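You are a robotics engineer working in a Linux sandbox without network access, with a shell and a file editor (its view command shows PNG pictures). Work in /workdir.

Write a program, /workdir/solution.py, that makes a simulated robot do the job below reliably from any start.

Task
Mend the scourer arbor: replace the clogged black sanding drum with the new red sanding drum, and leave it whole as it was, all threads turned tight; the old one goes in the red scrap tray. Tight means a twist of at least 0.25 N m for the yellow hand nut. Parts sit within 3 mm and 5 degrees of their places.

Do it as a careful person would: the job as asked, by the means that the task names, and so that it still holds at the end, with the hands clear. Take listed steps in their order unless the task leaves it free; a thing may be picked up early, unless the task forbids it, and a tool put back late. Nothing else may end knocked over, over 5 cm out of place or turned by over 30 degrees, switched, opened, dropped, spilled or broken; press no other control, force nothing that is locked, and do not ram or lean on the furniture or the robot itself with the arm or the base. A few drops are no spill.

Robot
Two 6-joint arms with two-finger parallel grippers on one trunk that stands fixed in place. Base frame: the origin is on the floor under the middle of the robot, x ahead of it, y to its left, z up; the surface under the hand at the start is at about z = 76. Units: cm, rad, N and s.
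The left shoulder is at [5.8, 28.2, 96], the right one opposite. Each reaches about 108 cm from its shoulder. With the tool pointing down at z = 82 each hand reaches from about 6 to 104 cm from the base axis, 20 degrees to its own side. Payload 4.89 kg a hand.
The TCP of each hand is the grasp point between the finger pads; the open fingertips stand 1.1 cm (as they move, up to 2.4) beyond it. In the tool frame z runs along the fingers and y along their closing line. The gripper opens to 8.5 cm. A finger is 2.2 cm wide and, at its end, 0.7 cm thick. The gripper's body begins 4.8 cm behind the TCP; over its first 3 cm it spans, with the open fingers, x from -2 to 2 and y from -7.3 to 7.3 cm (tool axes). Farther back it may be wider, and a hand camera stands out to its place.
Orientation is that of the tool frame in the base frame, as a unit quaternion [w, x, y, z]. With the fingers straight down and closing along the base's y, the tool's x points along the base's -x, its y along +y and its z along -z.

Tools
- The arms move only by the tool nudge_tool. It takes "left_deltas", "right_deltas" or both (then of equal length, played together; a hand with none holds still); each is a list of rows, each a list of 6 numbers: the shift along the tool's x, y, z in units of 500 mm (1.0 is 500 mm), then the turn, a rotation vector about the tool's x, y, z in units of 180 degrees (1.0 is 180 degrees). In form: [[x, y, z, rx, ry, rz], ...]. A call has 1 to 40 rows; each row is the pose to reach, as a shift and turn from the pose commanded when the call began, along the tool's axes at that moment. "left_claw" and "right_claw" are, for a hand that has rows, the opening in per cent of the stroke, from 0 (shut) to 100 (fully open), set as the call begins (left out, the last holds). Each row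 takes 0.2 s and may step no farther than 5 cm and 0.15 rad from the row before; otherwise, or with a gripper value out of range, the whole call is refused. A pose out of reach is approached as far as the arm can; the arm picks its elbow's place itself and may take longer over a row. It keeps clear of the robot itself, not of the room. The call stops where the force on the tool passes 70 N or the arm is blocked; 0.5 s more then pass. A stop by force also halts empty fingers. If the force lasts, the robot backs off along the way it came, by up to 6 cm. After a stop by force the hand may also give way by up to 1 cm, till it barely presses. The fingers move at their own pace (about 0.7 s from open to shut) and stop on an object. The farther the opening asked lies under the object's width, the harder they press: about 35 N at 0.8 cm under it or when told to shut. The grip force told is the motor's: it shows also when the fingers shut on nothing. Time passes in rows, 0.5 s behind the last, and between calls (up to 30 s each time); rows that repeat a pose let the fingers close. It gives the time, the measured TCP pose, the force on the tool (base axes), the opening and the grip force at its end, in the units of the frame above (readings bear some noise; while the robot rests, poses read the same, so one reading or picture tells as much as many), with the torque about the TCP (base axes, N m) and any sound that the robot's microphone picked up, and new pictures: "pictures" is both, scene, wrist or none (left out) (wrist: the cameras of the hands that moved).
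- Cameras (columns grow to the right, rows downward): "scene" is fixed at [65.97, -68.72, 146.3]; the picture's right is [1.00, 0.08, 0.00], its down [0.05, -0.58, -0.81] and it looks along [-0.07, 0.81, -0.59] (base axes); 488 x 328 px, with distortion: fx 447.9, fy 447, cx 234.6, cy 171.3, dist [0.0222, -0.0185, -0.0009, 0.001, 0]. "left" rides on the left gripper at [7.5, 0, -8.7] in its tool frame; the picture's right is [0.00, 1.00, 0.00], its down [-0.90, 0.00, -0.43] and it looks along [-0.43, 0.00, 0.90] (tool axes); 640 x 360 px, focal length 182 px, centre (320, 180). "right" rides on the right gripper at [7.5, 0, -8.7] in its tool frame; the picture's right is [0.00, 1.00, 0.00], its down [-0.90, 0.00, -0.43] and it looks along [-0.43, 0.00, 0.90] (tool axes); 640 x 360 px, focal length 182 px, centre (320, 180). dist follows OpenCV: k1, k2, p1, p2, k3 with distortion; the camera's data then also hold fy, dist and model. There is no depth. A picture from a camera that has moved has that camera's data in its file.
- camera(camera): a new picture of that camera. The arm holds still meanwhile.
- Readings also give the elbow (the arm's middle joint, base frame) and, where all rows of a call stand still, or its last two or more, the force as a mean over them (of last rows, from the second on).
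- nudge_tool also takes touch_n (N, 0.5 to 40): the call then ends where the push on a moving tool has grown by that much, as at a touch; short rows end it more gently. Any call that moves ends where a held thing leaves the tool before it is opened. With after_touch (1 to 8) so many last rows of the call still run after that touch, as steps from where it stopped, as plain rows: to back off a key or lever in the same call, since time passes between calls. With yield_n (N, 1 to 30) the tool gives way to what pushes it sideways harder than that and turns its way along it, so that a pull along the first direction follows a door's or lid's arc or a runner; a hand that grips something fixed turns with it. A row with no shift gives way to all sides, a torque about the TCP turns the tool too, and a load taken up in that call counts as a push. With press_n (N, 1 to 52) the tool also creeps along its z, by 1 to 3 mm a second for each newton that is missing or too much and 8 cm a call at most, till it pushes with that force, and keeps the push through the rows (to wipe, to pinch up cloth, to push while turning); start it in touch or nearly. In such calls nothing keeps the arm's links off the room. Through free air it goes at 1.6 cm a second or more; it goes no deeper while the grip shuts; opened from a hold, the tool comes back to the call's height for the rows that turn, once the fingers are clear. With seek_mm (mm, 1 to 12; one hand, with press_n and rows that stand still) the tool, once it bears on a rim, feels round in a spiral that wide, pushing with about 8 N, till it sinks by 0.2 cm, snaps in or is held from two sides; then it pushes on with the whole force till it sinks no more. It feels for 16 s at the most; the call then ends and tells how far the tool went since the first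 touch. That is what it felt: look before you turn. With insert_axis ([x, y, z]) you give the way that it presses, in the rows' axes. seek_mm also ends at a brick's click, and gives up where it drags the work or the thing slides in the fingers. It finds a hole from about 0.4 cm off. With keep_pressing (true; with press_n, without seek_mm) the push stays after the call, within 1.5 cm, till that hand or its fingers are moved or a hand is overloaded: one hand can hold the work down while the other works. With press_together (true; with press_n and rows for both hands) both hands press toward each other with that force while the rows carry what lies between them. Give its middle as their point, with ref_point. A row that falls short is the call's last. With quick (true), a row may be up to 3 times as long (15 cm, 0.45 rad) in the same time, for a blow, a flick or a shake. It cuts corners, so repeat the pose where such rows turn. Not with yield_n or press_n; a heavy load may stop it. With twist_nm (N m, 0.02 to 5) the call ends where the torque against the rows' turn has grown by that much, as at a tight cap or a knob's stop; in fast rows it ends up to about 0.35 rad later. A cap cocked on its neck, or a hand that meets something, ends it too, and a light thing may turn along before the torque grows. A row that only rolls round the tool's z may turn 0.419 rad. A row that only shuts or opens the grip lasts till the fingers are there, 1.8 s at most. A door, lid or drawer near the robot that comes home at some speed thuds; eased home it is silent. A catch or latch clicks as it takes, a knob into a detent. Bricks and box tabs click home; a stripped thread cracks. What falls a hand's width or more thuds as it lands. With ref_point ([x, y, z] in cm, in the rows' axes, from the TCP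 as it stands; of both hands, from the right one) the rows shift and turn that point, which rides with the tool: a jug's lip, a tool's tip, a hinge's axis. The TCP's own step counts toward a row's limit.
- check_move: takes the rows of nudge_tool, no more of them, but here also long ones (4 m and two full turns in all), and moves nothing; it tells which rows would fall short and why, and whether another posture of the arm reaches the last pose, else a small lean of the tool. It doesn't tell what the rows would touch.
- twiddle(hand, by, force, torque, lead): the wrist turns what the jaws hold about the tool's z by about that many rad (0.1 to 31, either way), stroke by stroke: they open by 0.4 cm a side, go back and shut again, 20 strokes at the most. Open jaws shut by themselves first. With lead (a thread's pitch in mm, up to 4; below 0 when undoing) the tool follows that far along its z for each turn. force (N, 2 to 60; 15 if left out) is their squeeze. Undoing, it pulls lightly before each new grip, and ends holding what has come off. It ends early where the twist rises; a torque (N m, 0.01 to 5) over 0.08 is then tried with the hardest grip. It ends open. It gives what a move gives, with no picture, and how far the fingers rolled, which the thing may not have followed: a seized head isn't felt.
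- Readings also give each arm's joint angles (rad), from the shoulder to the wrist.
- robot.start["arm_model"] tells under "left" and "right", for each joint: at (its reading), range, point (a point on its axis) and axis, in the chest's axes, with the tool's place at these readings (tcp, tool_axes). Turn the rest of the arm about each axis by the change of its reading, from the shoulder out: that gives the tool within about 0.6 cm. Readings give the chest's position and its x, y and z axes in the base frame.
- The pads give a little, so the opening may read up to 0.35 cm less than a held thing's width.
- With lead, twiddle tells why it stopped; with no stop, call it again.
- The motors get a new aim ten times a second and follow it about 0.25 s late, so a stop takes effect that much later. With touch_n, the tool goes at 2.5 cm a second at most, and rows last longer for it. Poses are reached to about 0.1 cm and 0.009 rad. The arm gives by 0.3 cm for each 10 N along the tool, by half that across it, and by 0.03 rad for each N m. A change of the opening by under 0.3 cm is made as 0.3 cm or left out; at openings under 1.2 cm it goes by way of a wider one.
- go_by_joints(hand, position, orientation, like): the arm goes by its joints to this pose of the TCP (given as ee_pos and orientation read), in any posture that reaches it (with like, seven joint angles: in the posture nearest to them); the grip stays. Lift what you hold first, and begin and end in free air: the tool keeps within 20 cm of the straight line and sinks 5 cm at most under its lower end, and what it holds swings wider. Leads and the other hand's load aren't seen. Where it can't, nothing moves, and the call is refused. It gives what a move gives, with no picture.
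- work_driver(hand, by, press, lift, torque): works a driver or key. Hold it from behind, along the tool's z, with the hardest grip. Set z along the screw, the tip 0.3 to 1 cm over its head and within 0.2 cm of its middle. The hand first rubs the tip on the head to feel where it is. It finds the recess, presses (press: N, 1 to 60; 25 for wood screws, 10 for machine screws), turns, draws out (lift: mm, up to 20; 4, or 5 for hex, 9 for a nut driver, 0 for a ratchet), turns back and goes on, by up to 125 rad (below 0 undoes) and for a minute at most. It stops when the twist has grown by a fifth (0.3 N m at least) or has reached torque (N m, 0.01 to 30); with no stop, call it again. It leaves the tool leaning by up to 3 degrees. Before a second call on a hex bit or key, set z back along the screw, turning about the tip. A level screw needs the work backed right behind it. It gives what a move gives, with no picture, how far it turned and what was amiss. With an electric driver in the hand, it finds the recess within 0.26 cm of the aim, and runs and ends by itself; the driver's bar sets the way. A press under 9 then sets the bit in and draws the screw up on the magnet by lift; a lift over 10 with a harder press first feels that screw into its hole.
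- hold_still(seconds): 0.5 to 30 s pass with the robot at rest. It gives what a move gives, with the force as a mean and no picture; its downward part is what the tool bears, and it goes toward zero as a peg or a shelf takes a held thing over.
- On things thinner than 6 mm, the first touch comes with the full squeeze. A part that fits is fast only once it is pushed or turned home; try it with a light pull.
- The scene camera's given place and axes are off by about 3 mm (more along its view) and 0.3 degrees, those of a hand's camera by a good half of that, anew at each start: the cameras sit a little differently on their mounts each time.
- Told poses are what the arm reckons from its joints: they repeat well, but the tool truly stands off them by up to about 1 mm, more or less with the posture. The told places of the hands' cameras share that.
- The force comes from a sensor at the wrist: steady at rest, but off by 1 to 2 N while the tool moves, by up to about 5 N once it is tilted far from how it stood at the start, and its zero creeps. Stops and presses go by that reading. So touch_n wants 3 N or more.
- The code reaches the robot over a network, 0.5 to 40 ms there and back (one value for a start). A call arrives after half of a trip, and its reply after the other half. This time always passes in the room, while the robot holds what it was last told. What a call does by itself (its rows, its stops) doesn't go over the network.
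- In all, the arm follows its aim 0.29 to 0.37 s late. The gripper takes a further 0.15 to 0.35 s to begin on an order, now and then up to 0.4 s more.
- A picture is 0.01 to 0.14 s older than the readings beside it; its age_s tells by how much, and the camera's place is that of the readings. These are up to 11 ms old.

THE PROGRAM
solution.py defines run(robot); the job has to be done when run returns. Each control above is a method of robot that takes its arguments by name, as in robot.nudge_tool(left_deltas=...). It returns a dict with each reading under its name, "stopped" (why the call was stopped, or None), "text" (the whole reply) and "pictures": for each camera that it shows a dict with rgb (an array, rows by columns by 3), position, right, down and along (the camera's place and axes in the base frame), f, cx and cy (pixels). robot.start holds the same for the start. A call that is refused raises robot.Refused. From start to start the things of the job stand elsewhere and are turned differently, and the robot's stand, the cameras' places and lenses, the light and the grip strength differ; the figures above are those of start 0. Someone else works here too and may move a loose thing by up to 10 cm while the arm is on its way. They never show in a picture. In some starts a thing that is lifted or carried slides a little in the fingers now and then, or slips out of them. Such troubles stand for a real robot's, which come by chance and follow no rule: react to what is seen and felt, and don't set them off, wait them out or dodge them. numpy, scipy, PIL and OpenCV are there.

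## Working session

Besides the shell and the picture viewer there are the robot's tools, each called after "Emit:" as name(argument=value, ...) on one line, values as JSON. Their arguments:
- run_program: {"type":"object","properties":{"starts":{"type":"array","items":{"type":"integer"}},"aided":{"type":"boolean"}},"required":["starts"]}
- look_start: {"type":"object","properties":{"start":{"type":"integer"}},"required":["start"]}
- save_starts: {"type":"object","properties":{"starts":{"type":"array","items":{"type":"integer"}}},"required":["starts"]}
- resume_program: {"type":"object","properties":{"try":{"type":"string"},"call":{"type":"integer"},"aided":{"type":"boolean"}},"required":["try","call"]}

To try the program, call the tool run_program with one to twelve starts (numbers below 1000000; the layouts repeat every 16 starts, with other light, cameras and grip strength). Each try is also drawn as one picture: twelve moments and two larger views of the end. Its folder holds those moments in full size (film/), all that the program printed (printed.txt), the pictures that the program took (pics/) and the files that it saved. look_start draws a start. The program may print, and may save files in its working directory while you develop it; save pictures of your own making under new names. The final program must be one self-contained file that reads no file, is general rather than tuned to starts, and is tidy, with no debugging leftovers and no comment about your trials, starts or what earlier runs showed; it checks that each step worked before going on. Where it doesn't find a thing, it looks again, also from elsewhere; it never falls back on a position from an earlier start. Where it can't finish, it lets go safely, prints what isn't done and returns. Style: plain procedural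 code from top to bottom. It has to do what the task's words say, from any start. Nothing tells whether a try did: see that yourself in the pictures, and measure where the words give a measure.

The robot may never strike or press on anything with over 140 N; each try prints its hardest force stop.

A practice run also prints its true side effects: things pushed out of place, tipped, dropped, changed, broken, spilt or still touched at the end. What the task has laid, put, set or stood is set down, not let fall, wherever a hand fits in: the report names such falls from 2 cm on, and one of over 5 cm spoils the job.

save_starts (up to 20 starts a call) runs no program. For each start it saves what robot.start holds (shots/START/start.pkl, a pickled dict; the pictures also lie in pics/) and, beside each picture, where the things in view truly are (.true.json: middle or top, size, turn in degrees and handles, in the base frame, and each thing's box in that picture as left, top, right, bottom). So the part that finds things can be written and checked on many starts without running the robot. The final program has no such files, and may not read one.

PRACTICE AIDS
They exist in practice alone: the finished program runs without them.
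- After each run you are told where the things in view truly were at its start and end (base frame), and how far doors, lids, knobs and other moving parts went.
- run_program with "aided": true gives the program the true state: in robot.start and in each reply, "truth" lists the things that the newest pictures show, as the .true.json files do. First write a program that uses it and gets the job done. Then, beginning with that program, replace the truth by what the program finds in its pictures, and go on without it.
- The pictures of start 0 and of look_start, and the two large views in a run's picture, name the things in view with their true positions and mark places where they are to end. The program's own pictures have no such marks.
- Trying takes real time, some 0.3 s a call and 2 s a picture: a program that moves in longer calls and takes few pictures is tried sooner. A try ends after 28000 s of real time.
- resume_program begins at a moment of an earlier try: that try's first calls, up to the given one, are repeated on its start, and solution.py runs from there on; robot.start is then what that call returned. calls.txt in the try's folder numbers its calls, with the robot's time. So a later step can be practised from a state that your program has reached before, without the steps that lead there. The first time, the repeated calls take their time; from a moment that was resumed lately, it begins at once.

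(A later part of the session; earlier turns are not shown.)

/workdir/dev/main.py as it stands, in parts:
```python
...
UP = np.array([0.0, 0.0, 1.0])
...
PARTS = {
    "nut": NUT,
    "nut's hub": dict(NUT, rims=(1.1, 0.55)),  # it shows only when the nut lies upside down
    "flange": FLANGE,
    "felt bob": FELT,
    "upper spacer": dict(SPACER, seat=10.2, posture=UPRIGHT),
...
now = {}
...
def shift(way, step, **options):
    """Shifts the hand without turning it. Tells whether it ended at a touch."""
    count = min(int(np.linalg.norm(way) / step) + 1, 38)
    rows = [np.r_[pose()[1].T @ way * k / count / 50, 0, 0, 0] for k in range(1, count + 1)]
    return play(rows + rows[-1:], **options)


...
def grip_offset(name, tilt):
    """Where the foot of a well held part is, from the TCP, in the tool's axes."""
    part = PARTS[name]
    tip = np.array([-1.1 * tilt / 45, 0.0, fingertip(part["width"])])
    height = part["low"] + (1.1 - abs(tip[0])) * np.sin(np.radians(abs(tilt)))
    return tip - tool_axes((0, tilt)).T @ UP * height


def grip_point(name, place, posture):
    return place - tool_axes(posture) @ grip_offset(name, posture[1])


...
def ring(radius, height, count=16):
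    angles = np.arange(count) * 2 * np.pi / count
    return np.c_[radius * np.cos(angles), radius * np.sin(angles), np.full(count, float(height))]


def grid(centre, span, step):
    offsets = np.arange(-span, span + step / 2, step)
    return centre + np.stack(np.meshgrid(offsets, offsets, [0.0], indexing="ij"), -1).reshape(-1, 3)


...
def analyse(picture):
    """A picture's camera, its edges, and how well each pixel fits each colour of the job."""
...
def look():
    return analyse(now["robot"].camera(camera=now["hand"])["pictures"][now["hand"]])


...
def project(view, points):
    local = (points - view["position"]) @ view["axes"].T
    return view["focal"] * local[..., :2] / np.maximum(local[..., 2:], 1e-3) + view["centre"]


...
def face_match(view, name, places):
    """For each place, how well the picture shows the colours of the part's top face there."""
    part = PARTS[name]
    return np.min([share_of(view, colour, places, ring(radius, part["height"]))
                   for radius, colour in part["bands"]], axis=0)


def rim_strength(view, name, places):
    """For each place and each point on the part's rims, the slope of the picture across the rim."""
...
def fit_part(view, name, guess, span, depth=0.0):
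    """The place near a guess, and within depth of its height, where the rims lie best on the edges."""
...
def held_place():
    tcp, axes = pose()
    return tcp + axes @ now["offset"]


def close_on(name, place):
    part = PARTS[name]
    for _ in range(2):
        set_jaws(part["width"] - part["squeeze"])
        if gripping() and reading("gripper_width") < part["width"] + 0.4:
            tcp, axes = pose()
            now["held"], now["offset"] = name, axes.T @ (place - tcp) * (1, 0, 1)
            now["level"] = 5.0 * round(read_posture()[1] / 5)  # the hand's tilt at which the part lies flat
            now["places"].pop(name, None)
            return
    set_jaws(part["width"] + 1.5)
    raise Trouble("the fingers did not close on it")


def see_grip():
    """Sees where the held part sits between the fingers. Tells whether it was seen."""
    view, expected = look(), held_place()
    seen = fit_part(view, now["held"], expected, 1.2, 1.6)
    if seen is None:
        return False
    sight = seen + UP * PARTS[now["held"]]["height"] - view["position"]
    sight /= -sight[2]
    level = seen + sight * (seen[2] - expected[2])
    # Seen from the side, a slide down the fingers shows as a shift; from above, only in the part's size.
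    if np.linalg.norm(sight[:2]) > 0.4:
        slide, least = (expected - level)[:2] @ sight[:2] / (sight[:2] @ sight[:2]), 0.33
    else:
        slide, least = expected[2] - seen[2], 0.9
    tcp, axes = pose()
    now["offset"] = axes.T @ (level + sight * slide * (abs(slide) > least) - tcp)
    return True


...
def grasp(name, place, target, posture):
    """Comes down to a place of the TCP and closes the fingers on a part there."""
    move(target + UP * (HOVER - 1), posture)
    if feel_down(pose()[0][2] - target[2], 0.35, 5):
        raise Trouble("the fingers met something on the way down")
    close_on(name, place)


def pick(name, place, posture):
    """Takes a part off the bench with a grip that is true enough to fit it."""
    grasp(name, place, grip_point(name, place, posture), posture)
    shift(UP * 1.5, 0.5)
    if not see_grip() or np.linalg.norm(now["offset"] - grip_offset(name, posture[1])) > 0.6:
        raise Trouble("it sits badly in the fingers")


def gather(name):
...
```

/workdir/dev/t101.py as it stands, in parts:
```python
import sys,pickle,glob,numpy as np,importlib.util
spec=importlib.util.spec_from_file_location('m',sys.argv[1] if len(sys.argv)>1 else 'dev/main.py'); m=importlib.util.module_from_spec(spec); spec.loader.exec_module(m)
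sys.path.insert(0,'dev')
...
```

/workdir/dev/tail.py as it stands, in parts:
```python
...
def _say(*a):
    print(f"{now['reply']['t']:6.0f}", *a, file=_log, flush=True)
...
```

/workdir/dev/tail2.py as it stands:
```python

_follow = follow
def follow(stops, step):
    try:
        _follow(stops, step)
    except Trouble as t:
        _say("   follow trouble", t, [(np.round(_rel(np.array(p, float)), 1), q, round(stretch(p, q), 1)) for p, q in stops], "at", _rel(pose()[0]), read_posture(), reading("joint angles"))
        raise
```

```bash
cd /workdir && mkdir -p pics && python3 - <<'E'
import cv2, numpy as np
ims=[]
for n in (264,267,304,309,312,346,349,384,387):
    im=cv2.imread(f'runs/037_start122/pics/{n:03d}_right.png')[110:290,220:420]
    im=cv2.resize(im,None,fx=2.2,fy=2.2,interpolation=cv2.INTER_CUBIC)
    cv2.putText(im,str(n),(4,16),0,0.6,(0,255,0),2); ims.append(im)
cv2.imwrite('pics/s122.png',np.vstack([np.hstack(ims[i:i+3]) for i in (0,3,6)]))
E
for n in 264 267 304 309 312 346 349 384 387; do cat runs/037_start122/pics/${n}_right.json | cut -c1-150; echo; done
```

```text
{"position": [54.23, -11.22, 116.55], "right": [-0.0054, 1.0, 0.0056], "down": [0.9019, 0.0024, 0.4318], "along": [0.4317, 0.0074, -0.9019], "f": 181.

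{"position": [52.0, -3.94, 94.46], "right": [1.0, -0.0038, -0.0041], "down": [-0.005, -0.9431, -0.3327], "along": [-0.0025, 0.3327, -0.9431], "f": 181

{"position": [59.72, -24.14, 94.44], "right": [1.0, 0.0084, -0.0044], "down": [0.0064, -0.9436, -0.3311], "along": [-0.007, 0.3311, -0.9436], "f": 181

{"position": [54.29, -11.18, 116.62], "right": [0.0035, 1.0, 0.0051], "down": [0.9015, -0.0053, 0.4327], "along": [0.4327, 0.0031, -0.9016], "f": 181.

{"position": [55.09, -20.66, 94.42], "right": [1.0, -0.0008, -0.0011], "down": [-0.0011, -0.9423, -0.3348], "along": [-0.0008, 0.3348, -0.9423], "f": 

{"position": [54.38, -11.1, 116.53], "right": [-0.0043, 1.0, 0.0043], "down": [0.9024, 0.0021, 0.4307], "along": [0.4307, 0.0058, -0.9024], "f": 181.5

{"position": [52.13, -3.78, 94.32], "right": [1.0, 0.0009, -0.0001], "down": [0.0009, -0.9431, -0.3324], "along": [-0.0005, 0.3324, -0.9431], "f": 181

{"position": [54.27, -10.98, 116.44], "right": [-0.0043, 1.0, -0.0036], "down": [0.901, 0.0055, 0.4337], "along": [0.4336, -0.0013, -0.901], "f": 181.

{"position": [59.64, -24.0, 94.36], "right": [1.0, -0.0022, -0.0034], "down": [-0.0033, -0.9401, -0.3407], "along": [-0.0024, 0.3408, -0.9401], "f": 1
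```

View /workdir/pics/s122.png

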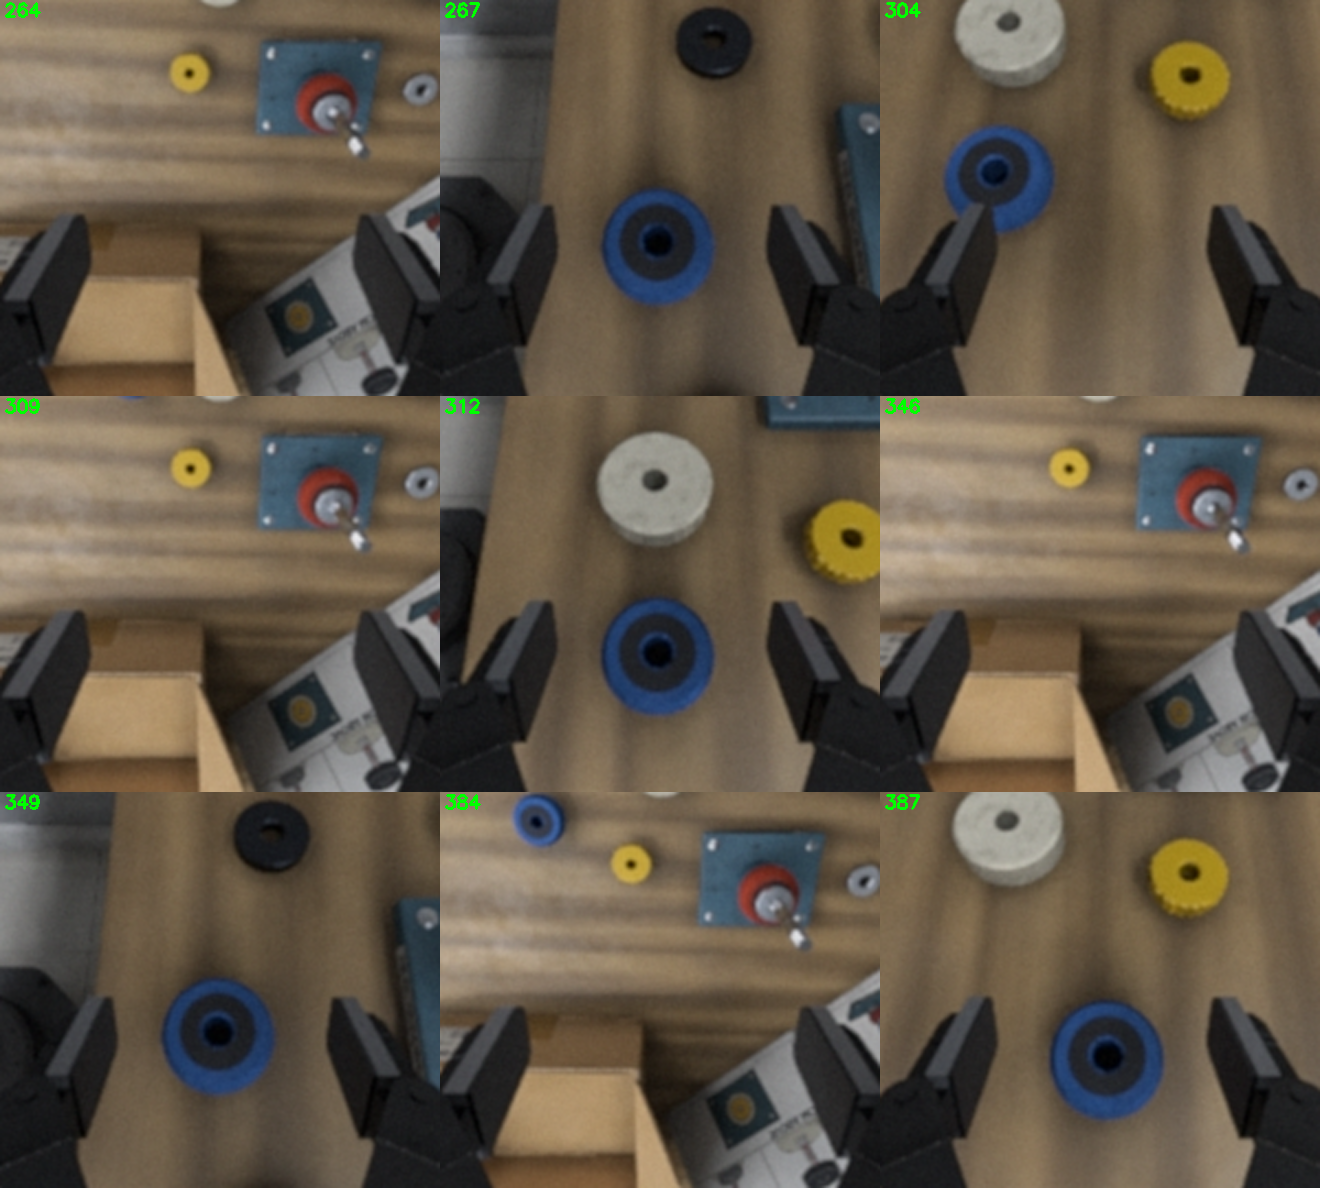

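```bash
cd /workdir && cat > dev/chk122.py <<'E'
import sys, json, numpy as np, cv2
sys.path.insert(0,'dev'); import main as M
np.set_printoptions(precision=2, suppress=True, linewidth=200)
def load(run,n):
    d=json.load(open(f'{run}/pics/{n:03d}_right.json')); d['rgb']=cv2.imread(f'{run}/pics/{n:03d}_right.png')[...,::-1].copy()
    d['position']=np.array(d['position']); return d
def tool(d):
    r,dn,al=[np.array(d[k]) for k in ('right','down','along')]
    C=np.array([[0,1,0],[-0.9026,0,-0.4305],[-0.4305,0,0.9026]])
    axes=np.array([r,dn,al]).T@C
    return d['position']-axes@np.array([7.5,0,-8.7]), axes
if __name__=='__main__':
    M.now.update(wood=M.WOOD,hand='right',mount=np.zeros(6))
    run='runs/037_start122'; name='blue drum'; ims=[]
    for n in (272,319,355,393):
        d=load(run,n); v=M.analyse(d); tcp,axes=tool(d)
        exp=tcp+axes@M.grip_offset(name,45)
        seen=M.fit_part(v,name,exp,1.2,1.6)
        print(n,'exp',exp,'seen',seen, None if seen is None else seen-exp)
        sight=exp+M.UP*2.4-v['position']; sight/=-sight[2]
        for dz in np.arange(-2,2.1,0.4):
            g=M.grid(exp+sight*dz,0.8,0.04); s=np.sqrt(M.rim_strength(v,name,g)).mean(axis=1)
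            print('   dz',round(-dz,1),round(s.max(),3),g[s.argmax()]-exp-sight*dz)
        k=5; im=cv2.resize(d['rgb'][150:270,260:380],None,fx=k,fy=k,interpolation=cv2.INTER_CUBIC); raw=im.copy()
        for p,c in ((exp,(0,255,0)),(seen,(255,0,0))):
            if p is None: continue
            for r in M.PARTS[name]['rims']:
                for q in (M.project(v,p+M.ring(r,2.4,40))-(260,150))*k: cv2.circle(im,tuple(int(x) for x in q),1,c,-1)
        cv2.putText(im,str(n),(4,16),0,0.6,(0,255,0),2); ims.append(im)
    cv2.imwrite('pics/s122.png',np.vstack([np.hstack(ims[:2]),np.hstack(ims[2:])])[...,::-1])
E
python3 dev/chk122.py
```

```text
272 exp [51.66 -2.   77.35] seen [51.72 -1.71 76.37] [ 0.07  0.29 -0.98]
   dz 2.0 0.735 [ 0.08 -0.24  0.  ]
   dz 1.6 0.733 [ 0.08 -0.28 -0.  ]
   dz 1.2 0.702 [0.4 0.  0. ]
   dz 0.8 0.788 [-0.2   0.04 -0.  ]
   dz 0.4 0.804 [0.32 0.08 0.  ]
   dz 0.0 0.846 [ 0.08  0.04 -0.  ]
   dz -0.4 0.886 [ 0.04  0.16 -0.  ]
   dz -0.8 0.994 [0.08 0.16 0.  ]
   dz -1.2 0.97 [ 0.08  0.16 -0.  ]
   dz -1.6 0.82 [0.08 0.24 0.  ]
   dz -2.0 0.732 [ 0.   0.4 -0. ]
319 exp [ 54.76 -19.31  77.34] seen [ 54.84 -18.95  76.4 ] [ 0.08  0.36 -0.94]
   dz 2.0 0.766 [ 0.04 -0.2   0.  ]
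   dz 1.6 0.741 [ 0.08 -0.24 -0.  ]
   dz 1.2 0.705 [-0.16 -0.08  0.  ]
   dz 0.8 0.801 [-0.2   0.08 -0.  ]
   dz 0.4 0.804 [0.32 0.12 0.  ]
   dz 0.0 0.848 [ 0.12  0.08 -0.  ]
   dz -0.4 0.905 [ 0.12  0.24 -0.  ]
   dz -0.8 0.985 [0.08 0.24 0.  ]
   dz -1.2 0.941 [ 0.08  0.24 -0.  ]
   dz -1.6 0.797 [0.08 0.32 0.  ]
   dz -2.0 0.733 [ 0.12  0.56 -0.  ]
355 exp [51.82 -1.75 77.38] seen [51.89 -1.51 76.32] [ 0.07  0.23 -1.06]
   dz 2.0 0.743 [ 0.08 -0.32  0.  ]
   dz 1.6 0.737 [ 0.08 -0.32 -0.  ]
   dz 1.2 0.706 [-0.24 -0.04  0.  ]
   dz 0.8 0.791 [ 0.28  0.   -0.  ]
   dz 0.4 0.803 [0.2 0.  0. ]
   dz 0.0 0.85 [ 0.12 -0.04 -0.  ]
   dz -0.4 0.88 [ 0.08  0.04 -0.  ]
   dz -0.8 0.967 [0.08 0.12 0.  ]
   dz -1.2 0.978 [ 0.08  0.08 -0.  ]
   dz -1.6 0.844 [0.08 0.08 0.  ]
   dz -2.0 0.743 [ 0.04  0.4  -0.  ]
393 exp [ 59.67 -22.86  77.27] seen [ 59.74 -22.56  76.38] [ 0.07  0.3  -0.9 ]
   dz 2.0 0.774 [ 0.04 -0.24  0.  ]
   dz 1.6 0.762 [-0.   -0.24 -0.  ]
   dz 1.2 0.744 [-0.24  0.    0.  ]
   dz 0.8 0.845 [-0.2   0.08 -0.  ]
   dz 0.4 0.839 [0.32 0.08 0.  ]
   dz 0.0 0.873 [ 0.08  0.04 -0.  ]
   dz -0.4 0.955 [ 0.12  0.16 -0.  ]
   dz -0.8 1.059 [0.08 0.2  0.  ]
   dz -1.2 1.011 [ 0.08  0.2  -0.  ]
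   dz -1.6 0.844 [0.04 0.24 0.  ]
   dz -2.0 0.772 [ 0.04  0.52 -0.  ]
```

View /workdir/pics/s122.png

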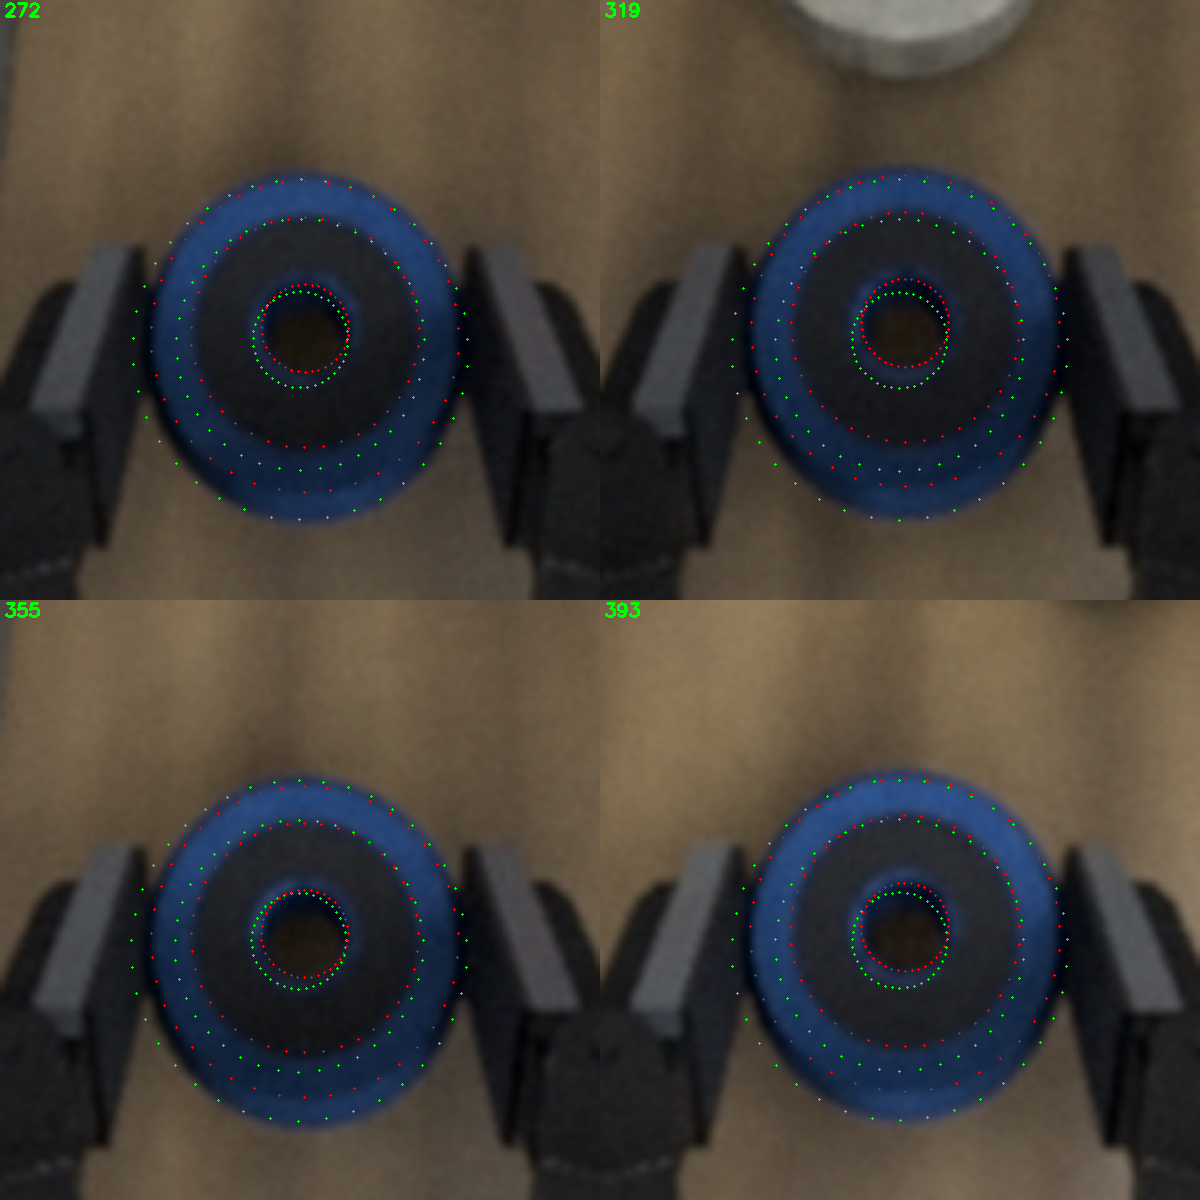

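```bash
cd /workdir && cat > dev/stat_depth.py <<'E'
import sys, glob, json, os, numpy as np, cv2
sys.path.insert(0,'dev'); import main as M
from chk122 import load, tool
from multiprocessing import Pool
np.set_printoptions(precision=2, suppress=True, linewidth=220)
def one(run):
    M.now.update(wood=M.WOOD,hand='right',mount=np.zeros(6)); out={}
    for f in sorted(glob.glob(run+'/pics/*_right.json')):
        n=int(os.path.basename(f)[:3])
        if n<40: continue
        d=load(run,n); tcp,axes=tool(d)
        tilt=np.degrees(np.arccos(-axes[2,2]))
        if abs(tilt-45)>4: continue
        v=M.analyse(d)
        for name in ('new drum','blue drum','old drum','lower spacer'):
            exp=tcp+axes@M.grip_offset(name,45)
            if M.face_match(v,name,M.grid(exp,0.3,0.1)).max()<0.6: continue
            seen=M.fit_part(v,name,exp,1.2,1.6)
            if seen is None: continue
            sc=np.sqrt(M.rim_strength(v,name,seen[None])).mean()
            out.setdefault(name,[]).append((n,round(float(seen[2]-exp[2]),2),round(float(exp[2]-76),1),round(float(sc),2)))
    return run,out,d['f']
if __name__=='__main__':
    runs=sorted(sum([glob.glob(a) for a in sys.argv[1:]],[]))
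    with Pool(os.cpu_count()) as p: res=p.map(one,runs)
    import pickle; pickle.dump(res,open('dev/depth.pkl','wb'))
    for name in ('blue drum','new drum'):
        print(name)
        for run,out,f in res: print(' ',run[5:],f,' '.join(f'{dz:+.2f}@{h:.0f}' for n,dz,h,sc in out.get(name,[])))
E
nproc; time python3 dev/stat_depth.py 'runs/036_*' 'runs/037_*'
```

```text
2
blue drum
  036_start108 181.5 +0.36@4 +0.05@1 +0.05@19 +0.05@17 +0.04@17 +0.08@17
  036_start109 181.5 -0.23@1 -0.23@19 -0.23@17 -0.23@17 -0.23@17
  036_start110 181.5 -0.04@4 -0.18@1 -0.18@19 -0.18@17 -0.18@17 -0.18@17
  036_start111 181.5 +0.88@4 -0.14@1 -0.14@19 -0.14@17 -0.14@17
  036_start112 181.5 +0.52@4 -0.46@1 -0.48@19 -0.48@17 -0.48@17
  036_start113 181.5 +0.48@4 +0.22@1 +0.35@19 +0.32@17
  036_start114 181.5 -0.22@4 -0.40@1 -0.36@19 -0.40@17 -0.40@17
  036_start115 181.5 +0.40@4 -0.04@1 +0.00@19 -0.04@17 -0.04@17 -0.04@17
  036_start116 181.5 +0.58@4 -0.30@1 -0.26@19 -0.26@17
  036_start117 181.5 +0.10@4 -0.26@1 -0.26@19 -0.26@17 -0.26@17 -0.26@17
  036_start118 181.5 -0.05@4 -0.32@1 -0.23@19 -0.32@17 -0.32@17 -0.32@17
  036_start119 181.5 +0.14@4 -0.14@1 -0.14@19 -0.14@17
  037_start120 181.5 +0.84@4 -0.26@1 -0.26@19 -0.22@17 -0.29@17 -0.22@17
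  037_start121 181.5 +0.00@5 -0.35@1 -0.36@19 -0.36@17 -0.36@17 -0.36@17
  037_start122 181.5 -0.54@4 -0.98@1 -0.94@1 -1.06@1 -0.90@1
  037_start123 181.5 +0.30@4 -0.05@1 -0.08@19 -0.08@17
  037_start124 181.5 +0.14@4 -0.30@1 -0.26@19 -0.34@17 -0.34@17 -0.34@17
  037_start125 181.5 +0.05@4 -0.26@1 -0.22@19 -0.22@17
  037_start126 181.5 -0.23@4 -0.66@1 -0.62@19 -0.66@17 -0.62@17 -0.62@17
  037_start127 181.5 -0.10@4 -0.52@1 -0.54@19 -0.54@17
  037_start128 181.5 +0.54@4 +0.22@1 +0.22@19 +0.22@17
  037_start129 181.5 +0.54@4 -0.70@1 -0.68@19 -0.68@17 -0.72@17 -0.72@17
  037_start130 181.5 +0.76@4 -0.26@1 -0.26@19 -0.26@17
  037_start131 181.5 +0.84@4 -0.26@1 -0.23@19 -0.26@17 -0.26@17 -0.28@17
new drum
  036_start108 181.5 +0.32@1 +0.36@19 +0.36@17 +0.36@17 +0.36@17
  036_start109 181.5 +0.08@1 +0.10@19 +0.10@17
  036_start110 181.5 -0.04@1 +0.06@19 +0.08@17 +0.08@17 +0.08@17
  036_start111 181.5 +0.08@1 +0.14@19 +0.14@17 +0.14@17 +0.14@17
  036_start112 181.5 -0.34@1 -0.22@19 -0.26@17 -0.26@17 -0.26@17
  036_start113 181.5 +0.45@1 +0.40@1 +0.45@19 +0.45@17
  036_start114 181.5 -0.22@1 -0.02@19 -0.14@17
  036_start115 181.5 +0.26@1 +0.32@19 +0.32@17 +0.32@17 +0.32@17
  036_start116 181.5 -0.14@1 +0.00@19 +0.14@17
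  036_start117 181.5 +0.00@1 +0.05@19 +0.05@17 +0.05@17 +0.05@17
  036_start118 181.5 -0.14@2 -0.14@19 -0.14@17
  036_start119 181.5 +0.14@1 +0.18@19 +0.18@17 +0.18@17 +0.18@17
  037_start120 181.5 -0.08@2 +0.04@19 -0.04@17 -0.04@17 -0.05@17
  037_start121 181.5 -0.08@1 -0.04@19 -0.04@17
  037_start122 181.5 -0.66@1 -0.54@19 -0.63@17 -0.66@17 -0.63@17
  037_start123 181.5 +0.10@1 +0.18@19 +0.18@17 +0.17@17 +0.14@17
  037_start124 181.5 +0.00@1 +0.40@19 +0.04@17 +0.04@17 +0.04@17
  037_start125 181.5 -0.08@1 +0.00@19 +0.00@17 +0.00@17 +0.00@17
  037_start126 181.5 -0.40@1 -0.32@19 -0.35@17
  037_start127 181.5 -0.54@1 -0.40@19 -0.44@17 -0.44@17 -0.44@17
  037_start128 181.5 +0.40@1 +0.50@19 +0.50@17 +0.50@17 +0.50@17
  037_start129 181.5 -0.22@1 -0.22@19 -0.22@17
  037_start130 181.5 -0.18@1 -0.08@19 +0.05@17 -0.08@17 +0.04@17
  037_start131 181.5 +0.00@1 +0.14@19 +0.18@17 +0.14@17 +0.10@17/workdir/dev/stat_depth.py:12: RuntimeWarning: invalid value encountered in arccos
  tilt=np.degrees(np.arccos(-axes[2,2]))
/workdir/dev/stat_depth.py:12: RuntimeWarning: invalid value encountered in arccos
  tilt=np.degrees(np.arccos(-axes[2,2]))

real	0m37.933s
user	1m5.398s
sys	0m5.378s
```

```bash
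cd /workdir && python3 - <<'E'
p='dev/main.py'
s=open(p).read()
def rep(a,b):
    global s
    assert s.count(a)==1,(a,s.count(a)); s=s.replace(a,b)
rep('''            now["held"], now["offset"] = name, axes.T @ (place - tcp) * (1, 0, 1)
''','''            now["held"], now["offset"], now["false slide"] = name, axes.T @ (place - tcp) * (1, 0, 1), 0.0
''')
rep('''        slide, least = expected[2] - seen[2], 0.9
''','''        slide, least = expected[2] - seen[2] - now["false slide"], 0.9
''')
rep('''    grasp(name, place, grip_point(name, place, posture), posture)
    shift(UP * 1.5, 0.5)
''','''    grasp(name, place, grip_point(name, place, posture), posture)
    # It still lies on the bench, so a slide that its size suggests now comes from the squeeze and the camera.
    if (seen := fit_part(look(), name, place, 1.2, 1.6)) is not None:
        now["false slide"] = place[2] - seen[2]
    shift(UP * 1.5, 0.5)
''')
open(p,'w').write(s)
E
cat > dev/tail3.py <<'E'

_see2 = see_grip
def see_grip():
    exp = held_place()
    _f = globals()["fit_part"]; got = []
    globals()["fit_part"] = lambda *a, **k: (got.append(_f(*a, **k)), got[-1])[1]
    try: r = _see2()
    finally: globals()["fit_part"] = _f
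    if got and got[0] is not None:
        _say("   size", now["held"], "tilt", now["level"], "raw slide %.2f" % (exp[2] - got[0][2]), "false %.2f" % now["false slide"], "norm %.2f" % np.linalg.norm(now["offset"] - grip_offset(now["held"], now["level"])))
    return r
E
cat dev/main.py dev/tail.py dev/tail2.py dev/tail3.py > solution.py && python3 -c "import ast;ast.parse(open('solution.py').read())" && cat dev/tr.sh
```

```text
#!/bin/bash
# usage: tr.sh run from to
awk -v a=$2 -v b=$3 '$1>=a && $1<=b' runs/$1/trace.txt | grep -v "find_on_rod" | sed 's/stopped in row [0-9]* (right hand)://; s/the force on the tool changed.*/TOUCH/; s/tray \[[^]]*\] //; s/array//g; s/call nudge_tool//; s/  */ /g' | cut -c1-${4:-220}
```

Emit:
run_program(starts=[122,129,128])

```text
start 122: the program ran to its end; ended at 1240 s after 436 calls; force stops 0; side effects: none; picture: runs/038_start122/film.png
truly, at the start (base frame, cm): new red sanding drum middle [60.8, -23.6, 77.5], turned -155.0 degrees; arbor spacer middle [66.0, -1.0, 83.2], turned -90.0 degrees; blue sanding drum middle [66.0, -1.0, 85.0], turned -90.0 degrees; felt bob middle [66.0, -1.0, 88.4], turned -90.0 degrees; arbor flange middle [66.0, -1.0, 89.9], turned -90.0 degrees; yellow hand nut middle [66.0, -1.0, 91.3], turned -90.0 degrees; clogged black sanding drum middle [66.0, -1.0, 81.1], turned -90.0 degrees; red scrap tray top [56.0, 24.0, 76.4], turned -90.0 degrees; red scrap tray middle [56.0, 24.0, 77.5], turned -90.0 degrees
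truly, at the end (base frame, cm): new red sanding drum middle [66.0, -1.0, 81.1], turned 171.0 degrees; arbor spacer middle [66.0, -1.0, 83.2], turned -100.0 degrees; blue sanding drum middle [66.0, -1.0, 85.0], turned -97.0 degrees; felt bob middle [66.0, -1.0, 88.4], turned -98.0 degrees; arbor flange middle [66.0, -1.0, 89.9], turned -104.0 degrees; yellow hand nut middle [66.0, -1.0, 91.3], turned -94.0 degrees; clogged black sanding drum middle [56.5, 24.1, 77.9], turned -89.0 degrees; red scrap tray top [56.2, 24.0, 76.4], turned -90.0 degrees; low carton left flap middle [96.5, -11.5, 91.4], turned to 110.0 degrees (shut 0.0, open 150.0); low carton front flap middle [86.2, -26.0, 81.9], turned to -60.0 degrees (shut 0.0, open 150.0); arbor leaflet middle [92.9, 11.6, 89.3], turned -46.0 degrees
truly, parts that move: low carton left flap turns from 0 (shut) to 150 (open) degrees: 110 at the start, 110 to 110 on the way, 110 at the end; low carton front flap turns from 0 (shut) to 150 (open) degrees: -60 at the start, -60 to -60 on the way, -60 at the end; low carton right flap turns from 0 (shut) to 150 (open) degrees: 176 at the start, 176 to 176 on the way, 176 at the end; low carton back flap turns from 0 (shut) to 150 (open) degrees: 125 at the start, 125 to 125 on the way, 125 at the end
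The new drum: the arm was stopped on its way. Looking again.
The new drum: it slipped out of the fingers. Looking again.
The lower spacer: it is not where it was seen. Looking again.
Done: the arbor is whole, its nut bears 0.49 N m, and the old drum is in the tray.

start 129: the program ran to its end; ended at 1460 s after 540 calls; force stops 0; side effects: none; picture: runs/038_start129/film.png
truly, at the start (base frame, cm): new red sanding drum middle [64.6, -15.4, 77.5], turned 142.0 degrees; blue sanding drum middle [76.0, 4.0, 85.0], turned -90.0 degrees; felt bob middle [76.0, 4.0, 88.4], turned -90.0 degrees; arbor flange middle [76.0, 4.0, 89.9], turned -90.0 degrees; yellow hand nut middle [76.0, 4.0, 91.3], turned -90.0 degrees; clogged black sanding drum middle [76.0, 4.0, 81.1], turned -90.0 degrees; red scrap tray top [66.0, 29.0, 76.4], turned -90.0 degrees; red scrap tray middle [66.0, 29.0, 77.5], turned -90.0 degrees
truly, at the end (base frame, cm): new red sanding drum middle [76.0, 4.0, 81.1], turned 152.0 degrees; blue sanding drum middle [76.0, 4.0, 85.0], turned -121.0 degrees; felt bob middle [76.0, 3.9, 88.4], turned -104.0 degrees; arbor flange middle [76.0, 4.0, 89.9], turned -91.0 degrees; yellow hand nut middle [76.0, 4.0, 91.3], turned -67.0 degrees; clogged black sanding drum middle [66.5, 29.1, 77.9], turned -90.0 degrees; red scrap tray top [66.2, 28.9, 76.4], turned -90.0 degrees; low carton left flap middle [106.5, -6.5, 91.4], turned to 110.0 degrees (shut 0.0, open 150.0); low carton front flap middle [96.2, -21.0, 81.9], turned to -60.0 degrees (shut 0.0, open 150.0)
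truly, parts that move: low carton left flap turns from 0 (shut) to 150 (open) degrees: 110 at the start, 110 to 110 on the way, 110 at the end; low carton front flap turns from 0 (shut) to 150 (open) degrees: -60 at the start, -60 to -60 on the way, -60 at the end; low carton right flap turns from 0 (shut) to 150 (open) degrees: 176 at the start, 176 to 176 on the way, 176 at the end; low carton back flap turns from 0 (shut) to 150 (open) degrees: 125 at the start, 125 to 125 on the way, 125 at the end
The new drum: it is not where it was seen. Looking again.
The new drum: it slipped out of the fingers. Looking again.
Done: the arbor is whole, its nut bears 0.39 N m, and the old drum is in the tray.

start 128: the program ran to its end; ended at 1038 s after 352 calls; force stops 0; side effects: none; picture: runs/038_start128/film.png
truly, at the start (base frame, cm): new red sanding drum middle [57.1, -12.9, 77.5], turned 39.0 degrees; blue sanding drum middle [61.0, -1.0, 85.0], turned -90.0 degrees; felt bob middle [61.0, -1.0, 88.4], turned -90.0 degrees; arbor flange middle [61.0, -1.0, 89.9], turned -90.0 degrees; yellow hand nut middle [61.0, -1.0, 91.3], turned -90.0 degrees; clogged black sanding drum middle [61.0, -1.0, 81.1], turned -90.0 degrees; red scrap tray top [51.0, 24.0, 76.4], turned -90.0 degrees; red scrap tray middle [51.0, 24.0, 77.5], turned -90.0 degrees
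truly, at the end (base frame, cm): new red sanding drum middle [61.0, -1.0, 81.1], turned 39.0 degrees; blue sanding drum middle [61.0, -1.0, 85.0], turned -90.0 degrees; felt bob middle [61.0, -1.0, 88.4], turned -90.0 degrees; arbor flange middle [61.0, -1.0, 89.9], turned -91.0 degrees; yellow hand nut middle [61.0, -1.0, 91.3], turned -44.0 degrees; clogged black sanding drum middle [51.1, 24.4, 77.9], turned -90.0 degrees; red scrap tray top [51.0, 24.0, 76.4], turned -90.0 degrees; low carton left flap middle [91.5, -11.5, 91.4], turned to 110.0 degrees (shut 0.0, open 150.0); low carton front flap middle [81.2, -26.0, 81.9], turned to -60.0 degrees (shut 0.0, open 150.0)
truly, parts that move: low carton left flap turns from 0 (shut) to 150 (open) degrees: 110 at the start, 110 to 110 on the way, 110 at the end; low carton front flap turns from 0 (shut) to 150 (open) degrees: -60 at the start, -60 to -60 on the way, -60 at the end; low carton right flap turns from 0 (shut) to 150 (open) degrees: 176 at the start, 176 to 176 on the way, 176 at the end; low carton back flap turns from 0 (shut) to 150 (open) degrees: 125 at the start, 125 to 125 on the way, 125 at the end
Done: the arbor is whole, its nut bears 0.35 N m, and the old drum is in the tray.
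```

```bash
cd /workdir && cp dev/main.py solution.py; for s in 122 129 128; do echo "== $s"; grep " arbor \[" runs/038_start$s/trace.txt | cut -c1-200; grep "size .*tilt 45" runs/038_start$s/trace.txt | grep -v "false 0.00" | awk '{print $1,$3,$4,$9,$11,$13}' | tr '\n' ';'; echo; done; grep -n "follow trouble\|blocked\|== let_go" runs/038_start122/trace.txt | cut -c1-400
```

```text
== 122
    41 arbor [65.89 -1.09 75.95] mount [-0.06  0.07 -0.1  -0.04  0.1   0.08] {(-90.0, 45.0): array([-0.02, -0.05,  0.  ]), (-90.0, 0.0): array([0.  , 0.09, 0.  ])} wood [ 0.16 -0.25  4.68]
641 new drum 0.66 0.70 0.13;645 new drum 0.58 0.70 0.14;647 new drum 0.66 0.70 0.10;746 lower spacer 0.45 0.52 0.14;750 lower spacer 0.21 0.52 0.04;751 lower spacer 0.22 0.52 0.12;752 lower spacer 0.18 0.52 0.08;753 lower spacer 0.26 0.52 0.09;795 blue drum 0.98 0.98 0.13;798 blue drum 1.02 0.98 0.20;800 blue drum 1.06 0.98 0.16;801 blue drum 1.06 0.98 0.17;802 blue drum 1.06 0.98 0.16;
== 129
    44 arbor [75.92  3.99 75.97] mount [-0.07  0.16 -0.02  0.    0.06  0.1 ] {(-90.0, 45.0): array([-0.03, -0.01,  0.  ]), (-90.0, 0.0): array([-0.04,  0.01,  0.  ])} wood [ 0.21 -0.33  4.6 ]
598 new drum 0.48 0.45 0.09;602 new drum 0.36 0.45 0.12;603 new drum 0.40 0.45 0.13;604 new drum 0.40 0.45 0.12;684 new drum 0.50 0.48 0.11;688 new drum 0.40 0.48 0.12;689 new drum 0.40 0.48 0.14;690 new drum 0.40 0.48 0.15;692 new drum 0.40 0.48 0.13;853 new drum 0.48 0.48 0.11;857 new drum 0.40 0.48 0.14;859 new drum 0.44 0.48 0.13;860 new drum 0.44 0.48 0.12;861 new drum 0.40 0.48 0.11;907 lower spacer 0.52 0.40 0.08;911 lower spacer 0.22 0.40 0.11;913 lower spacer -0.01 0.40 0.16;914 lower spacer 0.13 0.40 0.12;915 lower spacer 0.05 0.40 0.12;1037 blue drum 0.75 0.72 0.15;1041 blue drum 0.73 0.72 0.14;1043 blue drum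 0.76 0.72 0.16;
== 128
    43 arbor [60.99 -1.15 75.93] mount [-0.02  0.18  0.29  0.11  0.06 -0.02] {(-90.0, 45.0): array([-0.04,  0.02,  0.  ]), (-90.0, 0.0): array([0.02, 0.04, 0.  ])} wood [ 0.12 -0.27  4.79]
531 new drum -0.10 -0.14 0.06;535 new drum -0.18 -0.14 0.09;536 new drum -0.14 -0.14 0.09;582 lower spacer 0.36 -0.05 0.04;586 lower spacer -0.35 -0.05 0.04;588 lower spacer -0.23 -0.05 0.06;589 lower spacer -0.24 -0.05 0.08;590 lower spacer -0.22 -0.05 0.06;648 blue drum 0.22 0.14 0.03;651 blue drum 0.18 0.14 0.03;653 blue drum 0.18 0.14 0.03;
211:   536 == let_go ()
229:   572 == let_go ()
299:   682 == let_go ()
```

```bash
cd /workdir && dev/tr.sh 038_start122 505 612 330; echo; dev/tr.sh 038_start129 590 700 200 | grep -v "fit_part\|size\|look" | head -60
```

```text
 511 ['right_claw'] [ -4.03 -10.01 32.01] F [0.79, -1.25, -0.29] Tz 0.0 w 8.52 g 0.1 
 511 look 34
 511 survey old drum rod None {'new drum': (-5.0, -22.2), 'nut': (-2.0, -13.0), 'flange': (-10.7, 9.7), 'felt bob': (-10.7, -10.0), 'upper spacer': (-0.1, 10.7), 'blue drum': (-13.7, -1.2), 'lower spacer': (3.8, -19.6), 'old drum': (-9.4, 24.4)} 
 512 look 35
 512 survey new drum rod None {'new drum': (-5.0, -22.2), 'nut': (-2.0, -13.0), 'flange': (-10.7, 9.7), 'felt bob': (-10.7, -10.0), 'upper spacer': (-0.1, 10.7), 'blue drum': (-13.7, -1.2), 'lower spacer': (3.8, -19.6), 'old drum': (-9.0, 24.4)} 
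 512 == put_on (new drum)
 512 == take_off (new drum)
 512 == gather (new drum)
 516 look 36
 516 find_askew (view new drum) -> (([ -5.3 -22.8 0. ] None))
 520 ['right_claw'] [ -5.28 -22.68 7.83] F [-0.25, -1.68, 0.44] Tz -0.01 w 8.04 g 0.1 
 528 ['touch_n'] [ -5.26 -22.7 1.33] F [-0.3, -2.0, 0.8] Tz 0.02 w 8.04 g 0.2 TOUCH
 528 feel_down (6.00 0.25 4) -> True
 531 ['right_claw'] [ -5.22 -22.7 2.24] F [0.48, -1.36, 0.88] Tz 0.0 w 5.43 g 0.2 the held thing left the tool; the commanded pose is now the measured one 
 534 [] [ -5.27 -22.71 2.92] F [0.4, -1.6, -0.8] Tz 0.0 w 5.28 g 15.6 the held thing left the tool; the commanded pose is now the measured one 
 536 == let_go ()
 539 ['touch_n'] [ -5.24 -22.72 2.86] F [0.6, -1.6, -0.2] Tz 0.01 w 5.31 g 7.7 TOUCH
 539 feel_down (2.44 0.40) -> True
 541 ['right_claw'] [ -5.24 -22.72 2.86] F [0.53, -1.87, -0.21] Tz 0.0 w 7.29 g 0.1 
 549 ['right_claw'] [-3.97 -9.98 31.98] F [0.05, -1.56, -0.47] Tz 0.0 w 8.52 g 0.0 
 549 look 37
 549 survey new drum rod None {'nut': (-2.0, -13.0), 'flange': (-11.0, 10.0), 'felt bob': (-10.7, -10.0), 'upper spacer': (0.2, 10.7), 'blue drum': (-13.7, -1.2), 'lower spacer': (3.8, -19.6), 'old drum': (-9.0, 24.4), 'new drum': (-5.0, -22.2)} 
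 549 == put_on (new drum)
 549 == take_off (new drum)
 549 == gather (new drum)
 552 look 38
 552 find_askew (view new drum) -> (([ -5.4 -22.8 0. ] None))
 557 ['right_claw'] [ -5.51 -22.75 7.86] F [0.31, -1.89, 0.56] Tz 0.01 w 8.04 g 0.1 
 564 ['touch_n'] [ -5.48 -22.76 1.32] F [0.6, -1.3, 1.1] Tz 0.02 w 8.04 g 0.1 TOUCH
 564 feel_down (6.00 0.25 4) -> True
 568 ['right_claw'] [ -5.48 -22.78 2.17] F [0.33, -1.86, 0.41] Tz 0.0 w 5.43 g 2.4 
 570 [] [ -5.44 -22.75 4.75] F [0.3, -2.1, -0.2] Tz -0.01 w 5.31 g 0.0 the held thing left the tool; the commanded pose is now the measured one 
 572 == let_go ()
 582 ['right_claw'] [-4.01 -9.97 32.04] F [-0.16, -1.83, -0.35] Tz 0.0 w 8.52 g 0.1 
 582 look 39
 582 survey new drum rod None {'nut': (-2.0, -13.0), 'flange': (-10.7, 9.7), 'felt bob': (-10.7, -10.0), 'upper spacer': (-0.1, 10.7), 'blue drum': (-13.7, -1.2), 'lower spacer': (3.8, -20.0), 'old drum': (-9.4, 24.4), 'new drum': (-5.4, -22.2)} 
 582 == put_on (new drum)
 582 == take_off (new drum)
 582 == gather (new drum)
 586 look 40
 586 find_askew (view new drum) -> (([ -5.55 -22.75 0. ] None))
 590 ['right_claw'] [ -5.47 -22.74 7.77] F [0.31, -1.56, -0.05] Tz 0.01 w 8.04 g 0.0 
 597 ['touch_n'] [ -5.49 -22.82 1.33] F [0.5, -1.3, 1.3] Tz 0.02 w 8.04 g 0.1 TOUCH
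 597 feel_down (6.00 0.25 4) -> True
 600 ['right_claw'] [ -5.52 -22.79 2.19] F [-0.01, -1.45, 0.93] Tz 0.01 w 5.4 g 0.0 the held thing left the tool; the commanded pose is now the measured one 
 604 ['right_claw'] [ -5.52 -22.79 2.24] F [0.11, -1.6, 0.71] Tz 0.0 w 5.28 g 8.5 
 607 parking_spot (new drum {0.0, 45.0}) -> ([-11. -20. 0.] -90.00)
 607 == set_down ([-11. -20. 0.] (-90.00 0.00) 1.60 0.90)
 609 look 41
 609 fit_part (view new drum [-10.99 -20.06 4.48] 1.20 1.60) -> [-11.09 -20.38 3.94]
 609 grip True off-nominal [-0.11 0.21 -0.04] at [-11.1 -19.89 4.48] 
 609 size new drum tilt 0.0 raw slide 0.54 false 0.00 norm 0.24
 612 feel_down (3.68 0.40) -> False

 590 ['right_claw'] [ -7.93 -22.38 6.94] F [0.15, 1.54, -1.82] Tz 0.08 w 7.64 g 0.1 
 590 == pick (new drum [ -8.1 -21.79 0. ] (-90.00 45.00))
 594 feel_down (3.55 0.35 5) -> False
 596 ['right_claw'] [ -8.08 -22.5 2.51] F [-0.33, 1.12, -1.16] Tz 0.06 w 5.33 g 9.8 
 598 grip True off-nominal [-0.08 0.04 -0.02] at [ -8.19 -21.8 1.47] 
 598 == aim_at_rod (new drum)
 602 grip True off-nominal [-0.1 0.07 -0.02] at [-0.09 0.11 18.94] 
 603 grip True off-nominal [-0.11 0.06 -0.02] at [ 0.01 -0.08 17.04] 
 604 grip True off-nominal [-0.09 0.07 -0.02] at [-0.04 0.01 17.03] 
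 604 == thread_on (new drum)
 611 feel_down (3.73 0.13) -> False
 617 feel_down (9.02 0.40) -> False
 619 ['touch_n'] [ 0.16 -0.61 6.08] F [-0.6, 1.5, -1.0] Tz 0.05 w 5.51 g 21.2 TOUCH
 619 feel_down (2.62 0.12) -> True
 621 ['right_claw'] [ 0.16 -0.61 6.08] F [-0.24, 1.49, -1.69] Tz 0.06 w 7.2 g 0.1 
 628 ['right_claw'] [ -4.07 -10. 31.95] F [0.01, 0.0, -0.69] Tz 0.0 w 8.53 g 0.1 
 628 survey new drum rod [0. 0. 4.6] {'nut': (-1.6, -14.8), 'flange': (-10.7, 10.1), 'felt bob': (-9.7, -8.9), 'upper spacer': (-13.7, 0.8), 'blue drum': (-1.8, 13.7), 'lower spacer': (4.3, -21.9), 'o
 628 == put_on (new drum)
 628 == take_off (new drum)
 628 == grip_on_rod (new drum)
 633 ['right_claw'] [-0.01 -0.65 20.86] F [-0.14, 1.12, -1.49] Tz 0.05 w 7.59 g 0.0 
 640 feel_down (13.17 0.50 5) -> False
 641 feel_down (0.57 0.15 5) -> False
 644 ['right_claw'] [ 0.12 -0.69 7.18] F [2.56, 1.1, -1.07] Tz 0.01 w 5.43 g 15.8 
 644 == lift_off_rod ()
 650 parking_spot (new drum {45.0}) -> ([ -8. -22. 0.] -90.00)
 650 == set_down ([ -8. -22. 0.] (-90.00 45.00) 1.60 0.90)
 654 grip True off-nominal [-0.15 0.15 -1.25] at [ -8.24 -21.89 3.28] 
 657 feel_down (2.48 0.40) -> False
 660 ['touch_n'] [ -8.06 -22.61 3.58] F [-0.4, 1.4, -1.0] Tz 0.05 w 5.43 g 15.4 TOUCH
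 660 feel_down (2.50) -> True
 662 ['right_claw'] [ -8.06 -22.61 3.58] F [-0.19, 1.46, -1.47] Tz 0.06 w 7.28 g 0.1 
 669 ['right_claw'] [-3.96 -9.9 31.98] F [-0.24, -0.27, -0.52] Tz 0.01 w 8.53 g 0.0 
 669 survey new drum rod None {'nut': (-1.6, -14.8), 'flange': (-10.7, 10.1), 'felt bob': (-9.7, -8.9), 'upper spacer': (-13.7, 1.1), 'blue drum': (-1.8, 13.7), 'lower spacer': (4.3, -21.9), 'old drum
 669 == put_on (new drum)
 669 == hover_over (new drum (-90.00 45.00))
 676 ['right_claw'] [ -7.78 -22.47 6.96] F [-0.08, 1.59, -1.75] Tz 0.06 w 7.64 g 0.0 
 676 == pick (new drum [ -8.12 -21.88 0. ] (-90.00 45.00))
 680 feel_down (3.53 0.35 5) -> False
 682 ['right_claw'] [ -8.08 -22.54 2.54] F [-0.58, 1.27, -0.03] Tz 0.04 w 5.33 g 11.0 
 684 grip True off-nominal [-0.1 0.04 -0.05] at [ -8.2 -21.9 1.42] 
 684 == aim_at_rod (new drum)
 688 grip True off-nominal [-0.1 0.05 -0.05] at [-0.06 0.04 18.96] 
 689 grip True off-nominal [-0.12 0.06 -0.05] at [ 0.01 -0.03 17.01] 
 690 grip True off-nominal [-0.12 0.07 -0.05] at [ 0.01 -0.03 17.02] 
 692 grip True off-nominal [-0.11 0.05 -0.05] at [-0.03 0.04 17. ] 
 693 == thread_on (new drum)
 699 ['touch_n'] [ 0.09 -0.64 16.53] F [0.3, 2.6, -1.2] Tz 0.06 w 5.51 g 18.0 TOUCH
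 699 feel_down (3.71 0.13) -> True
```

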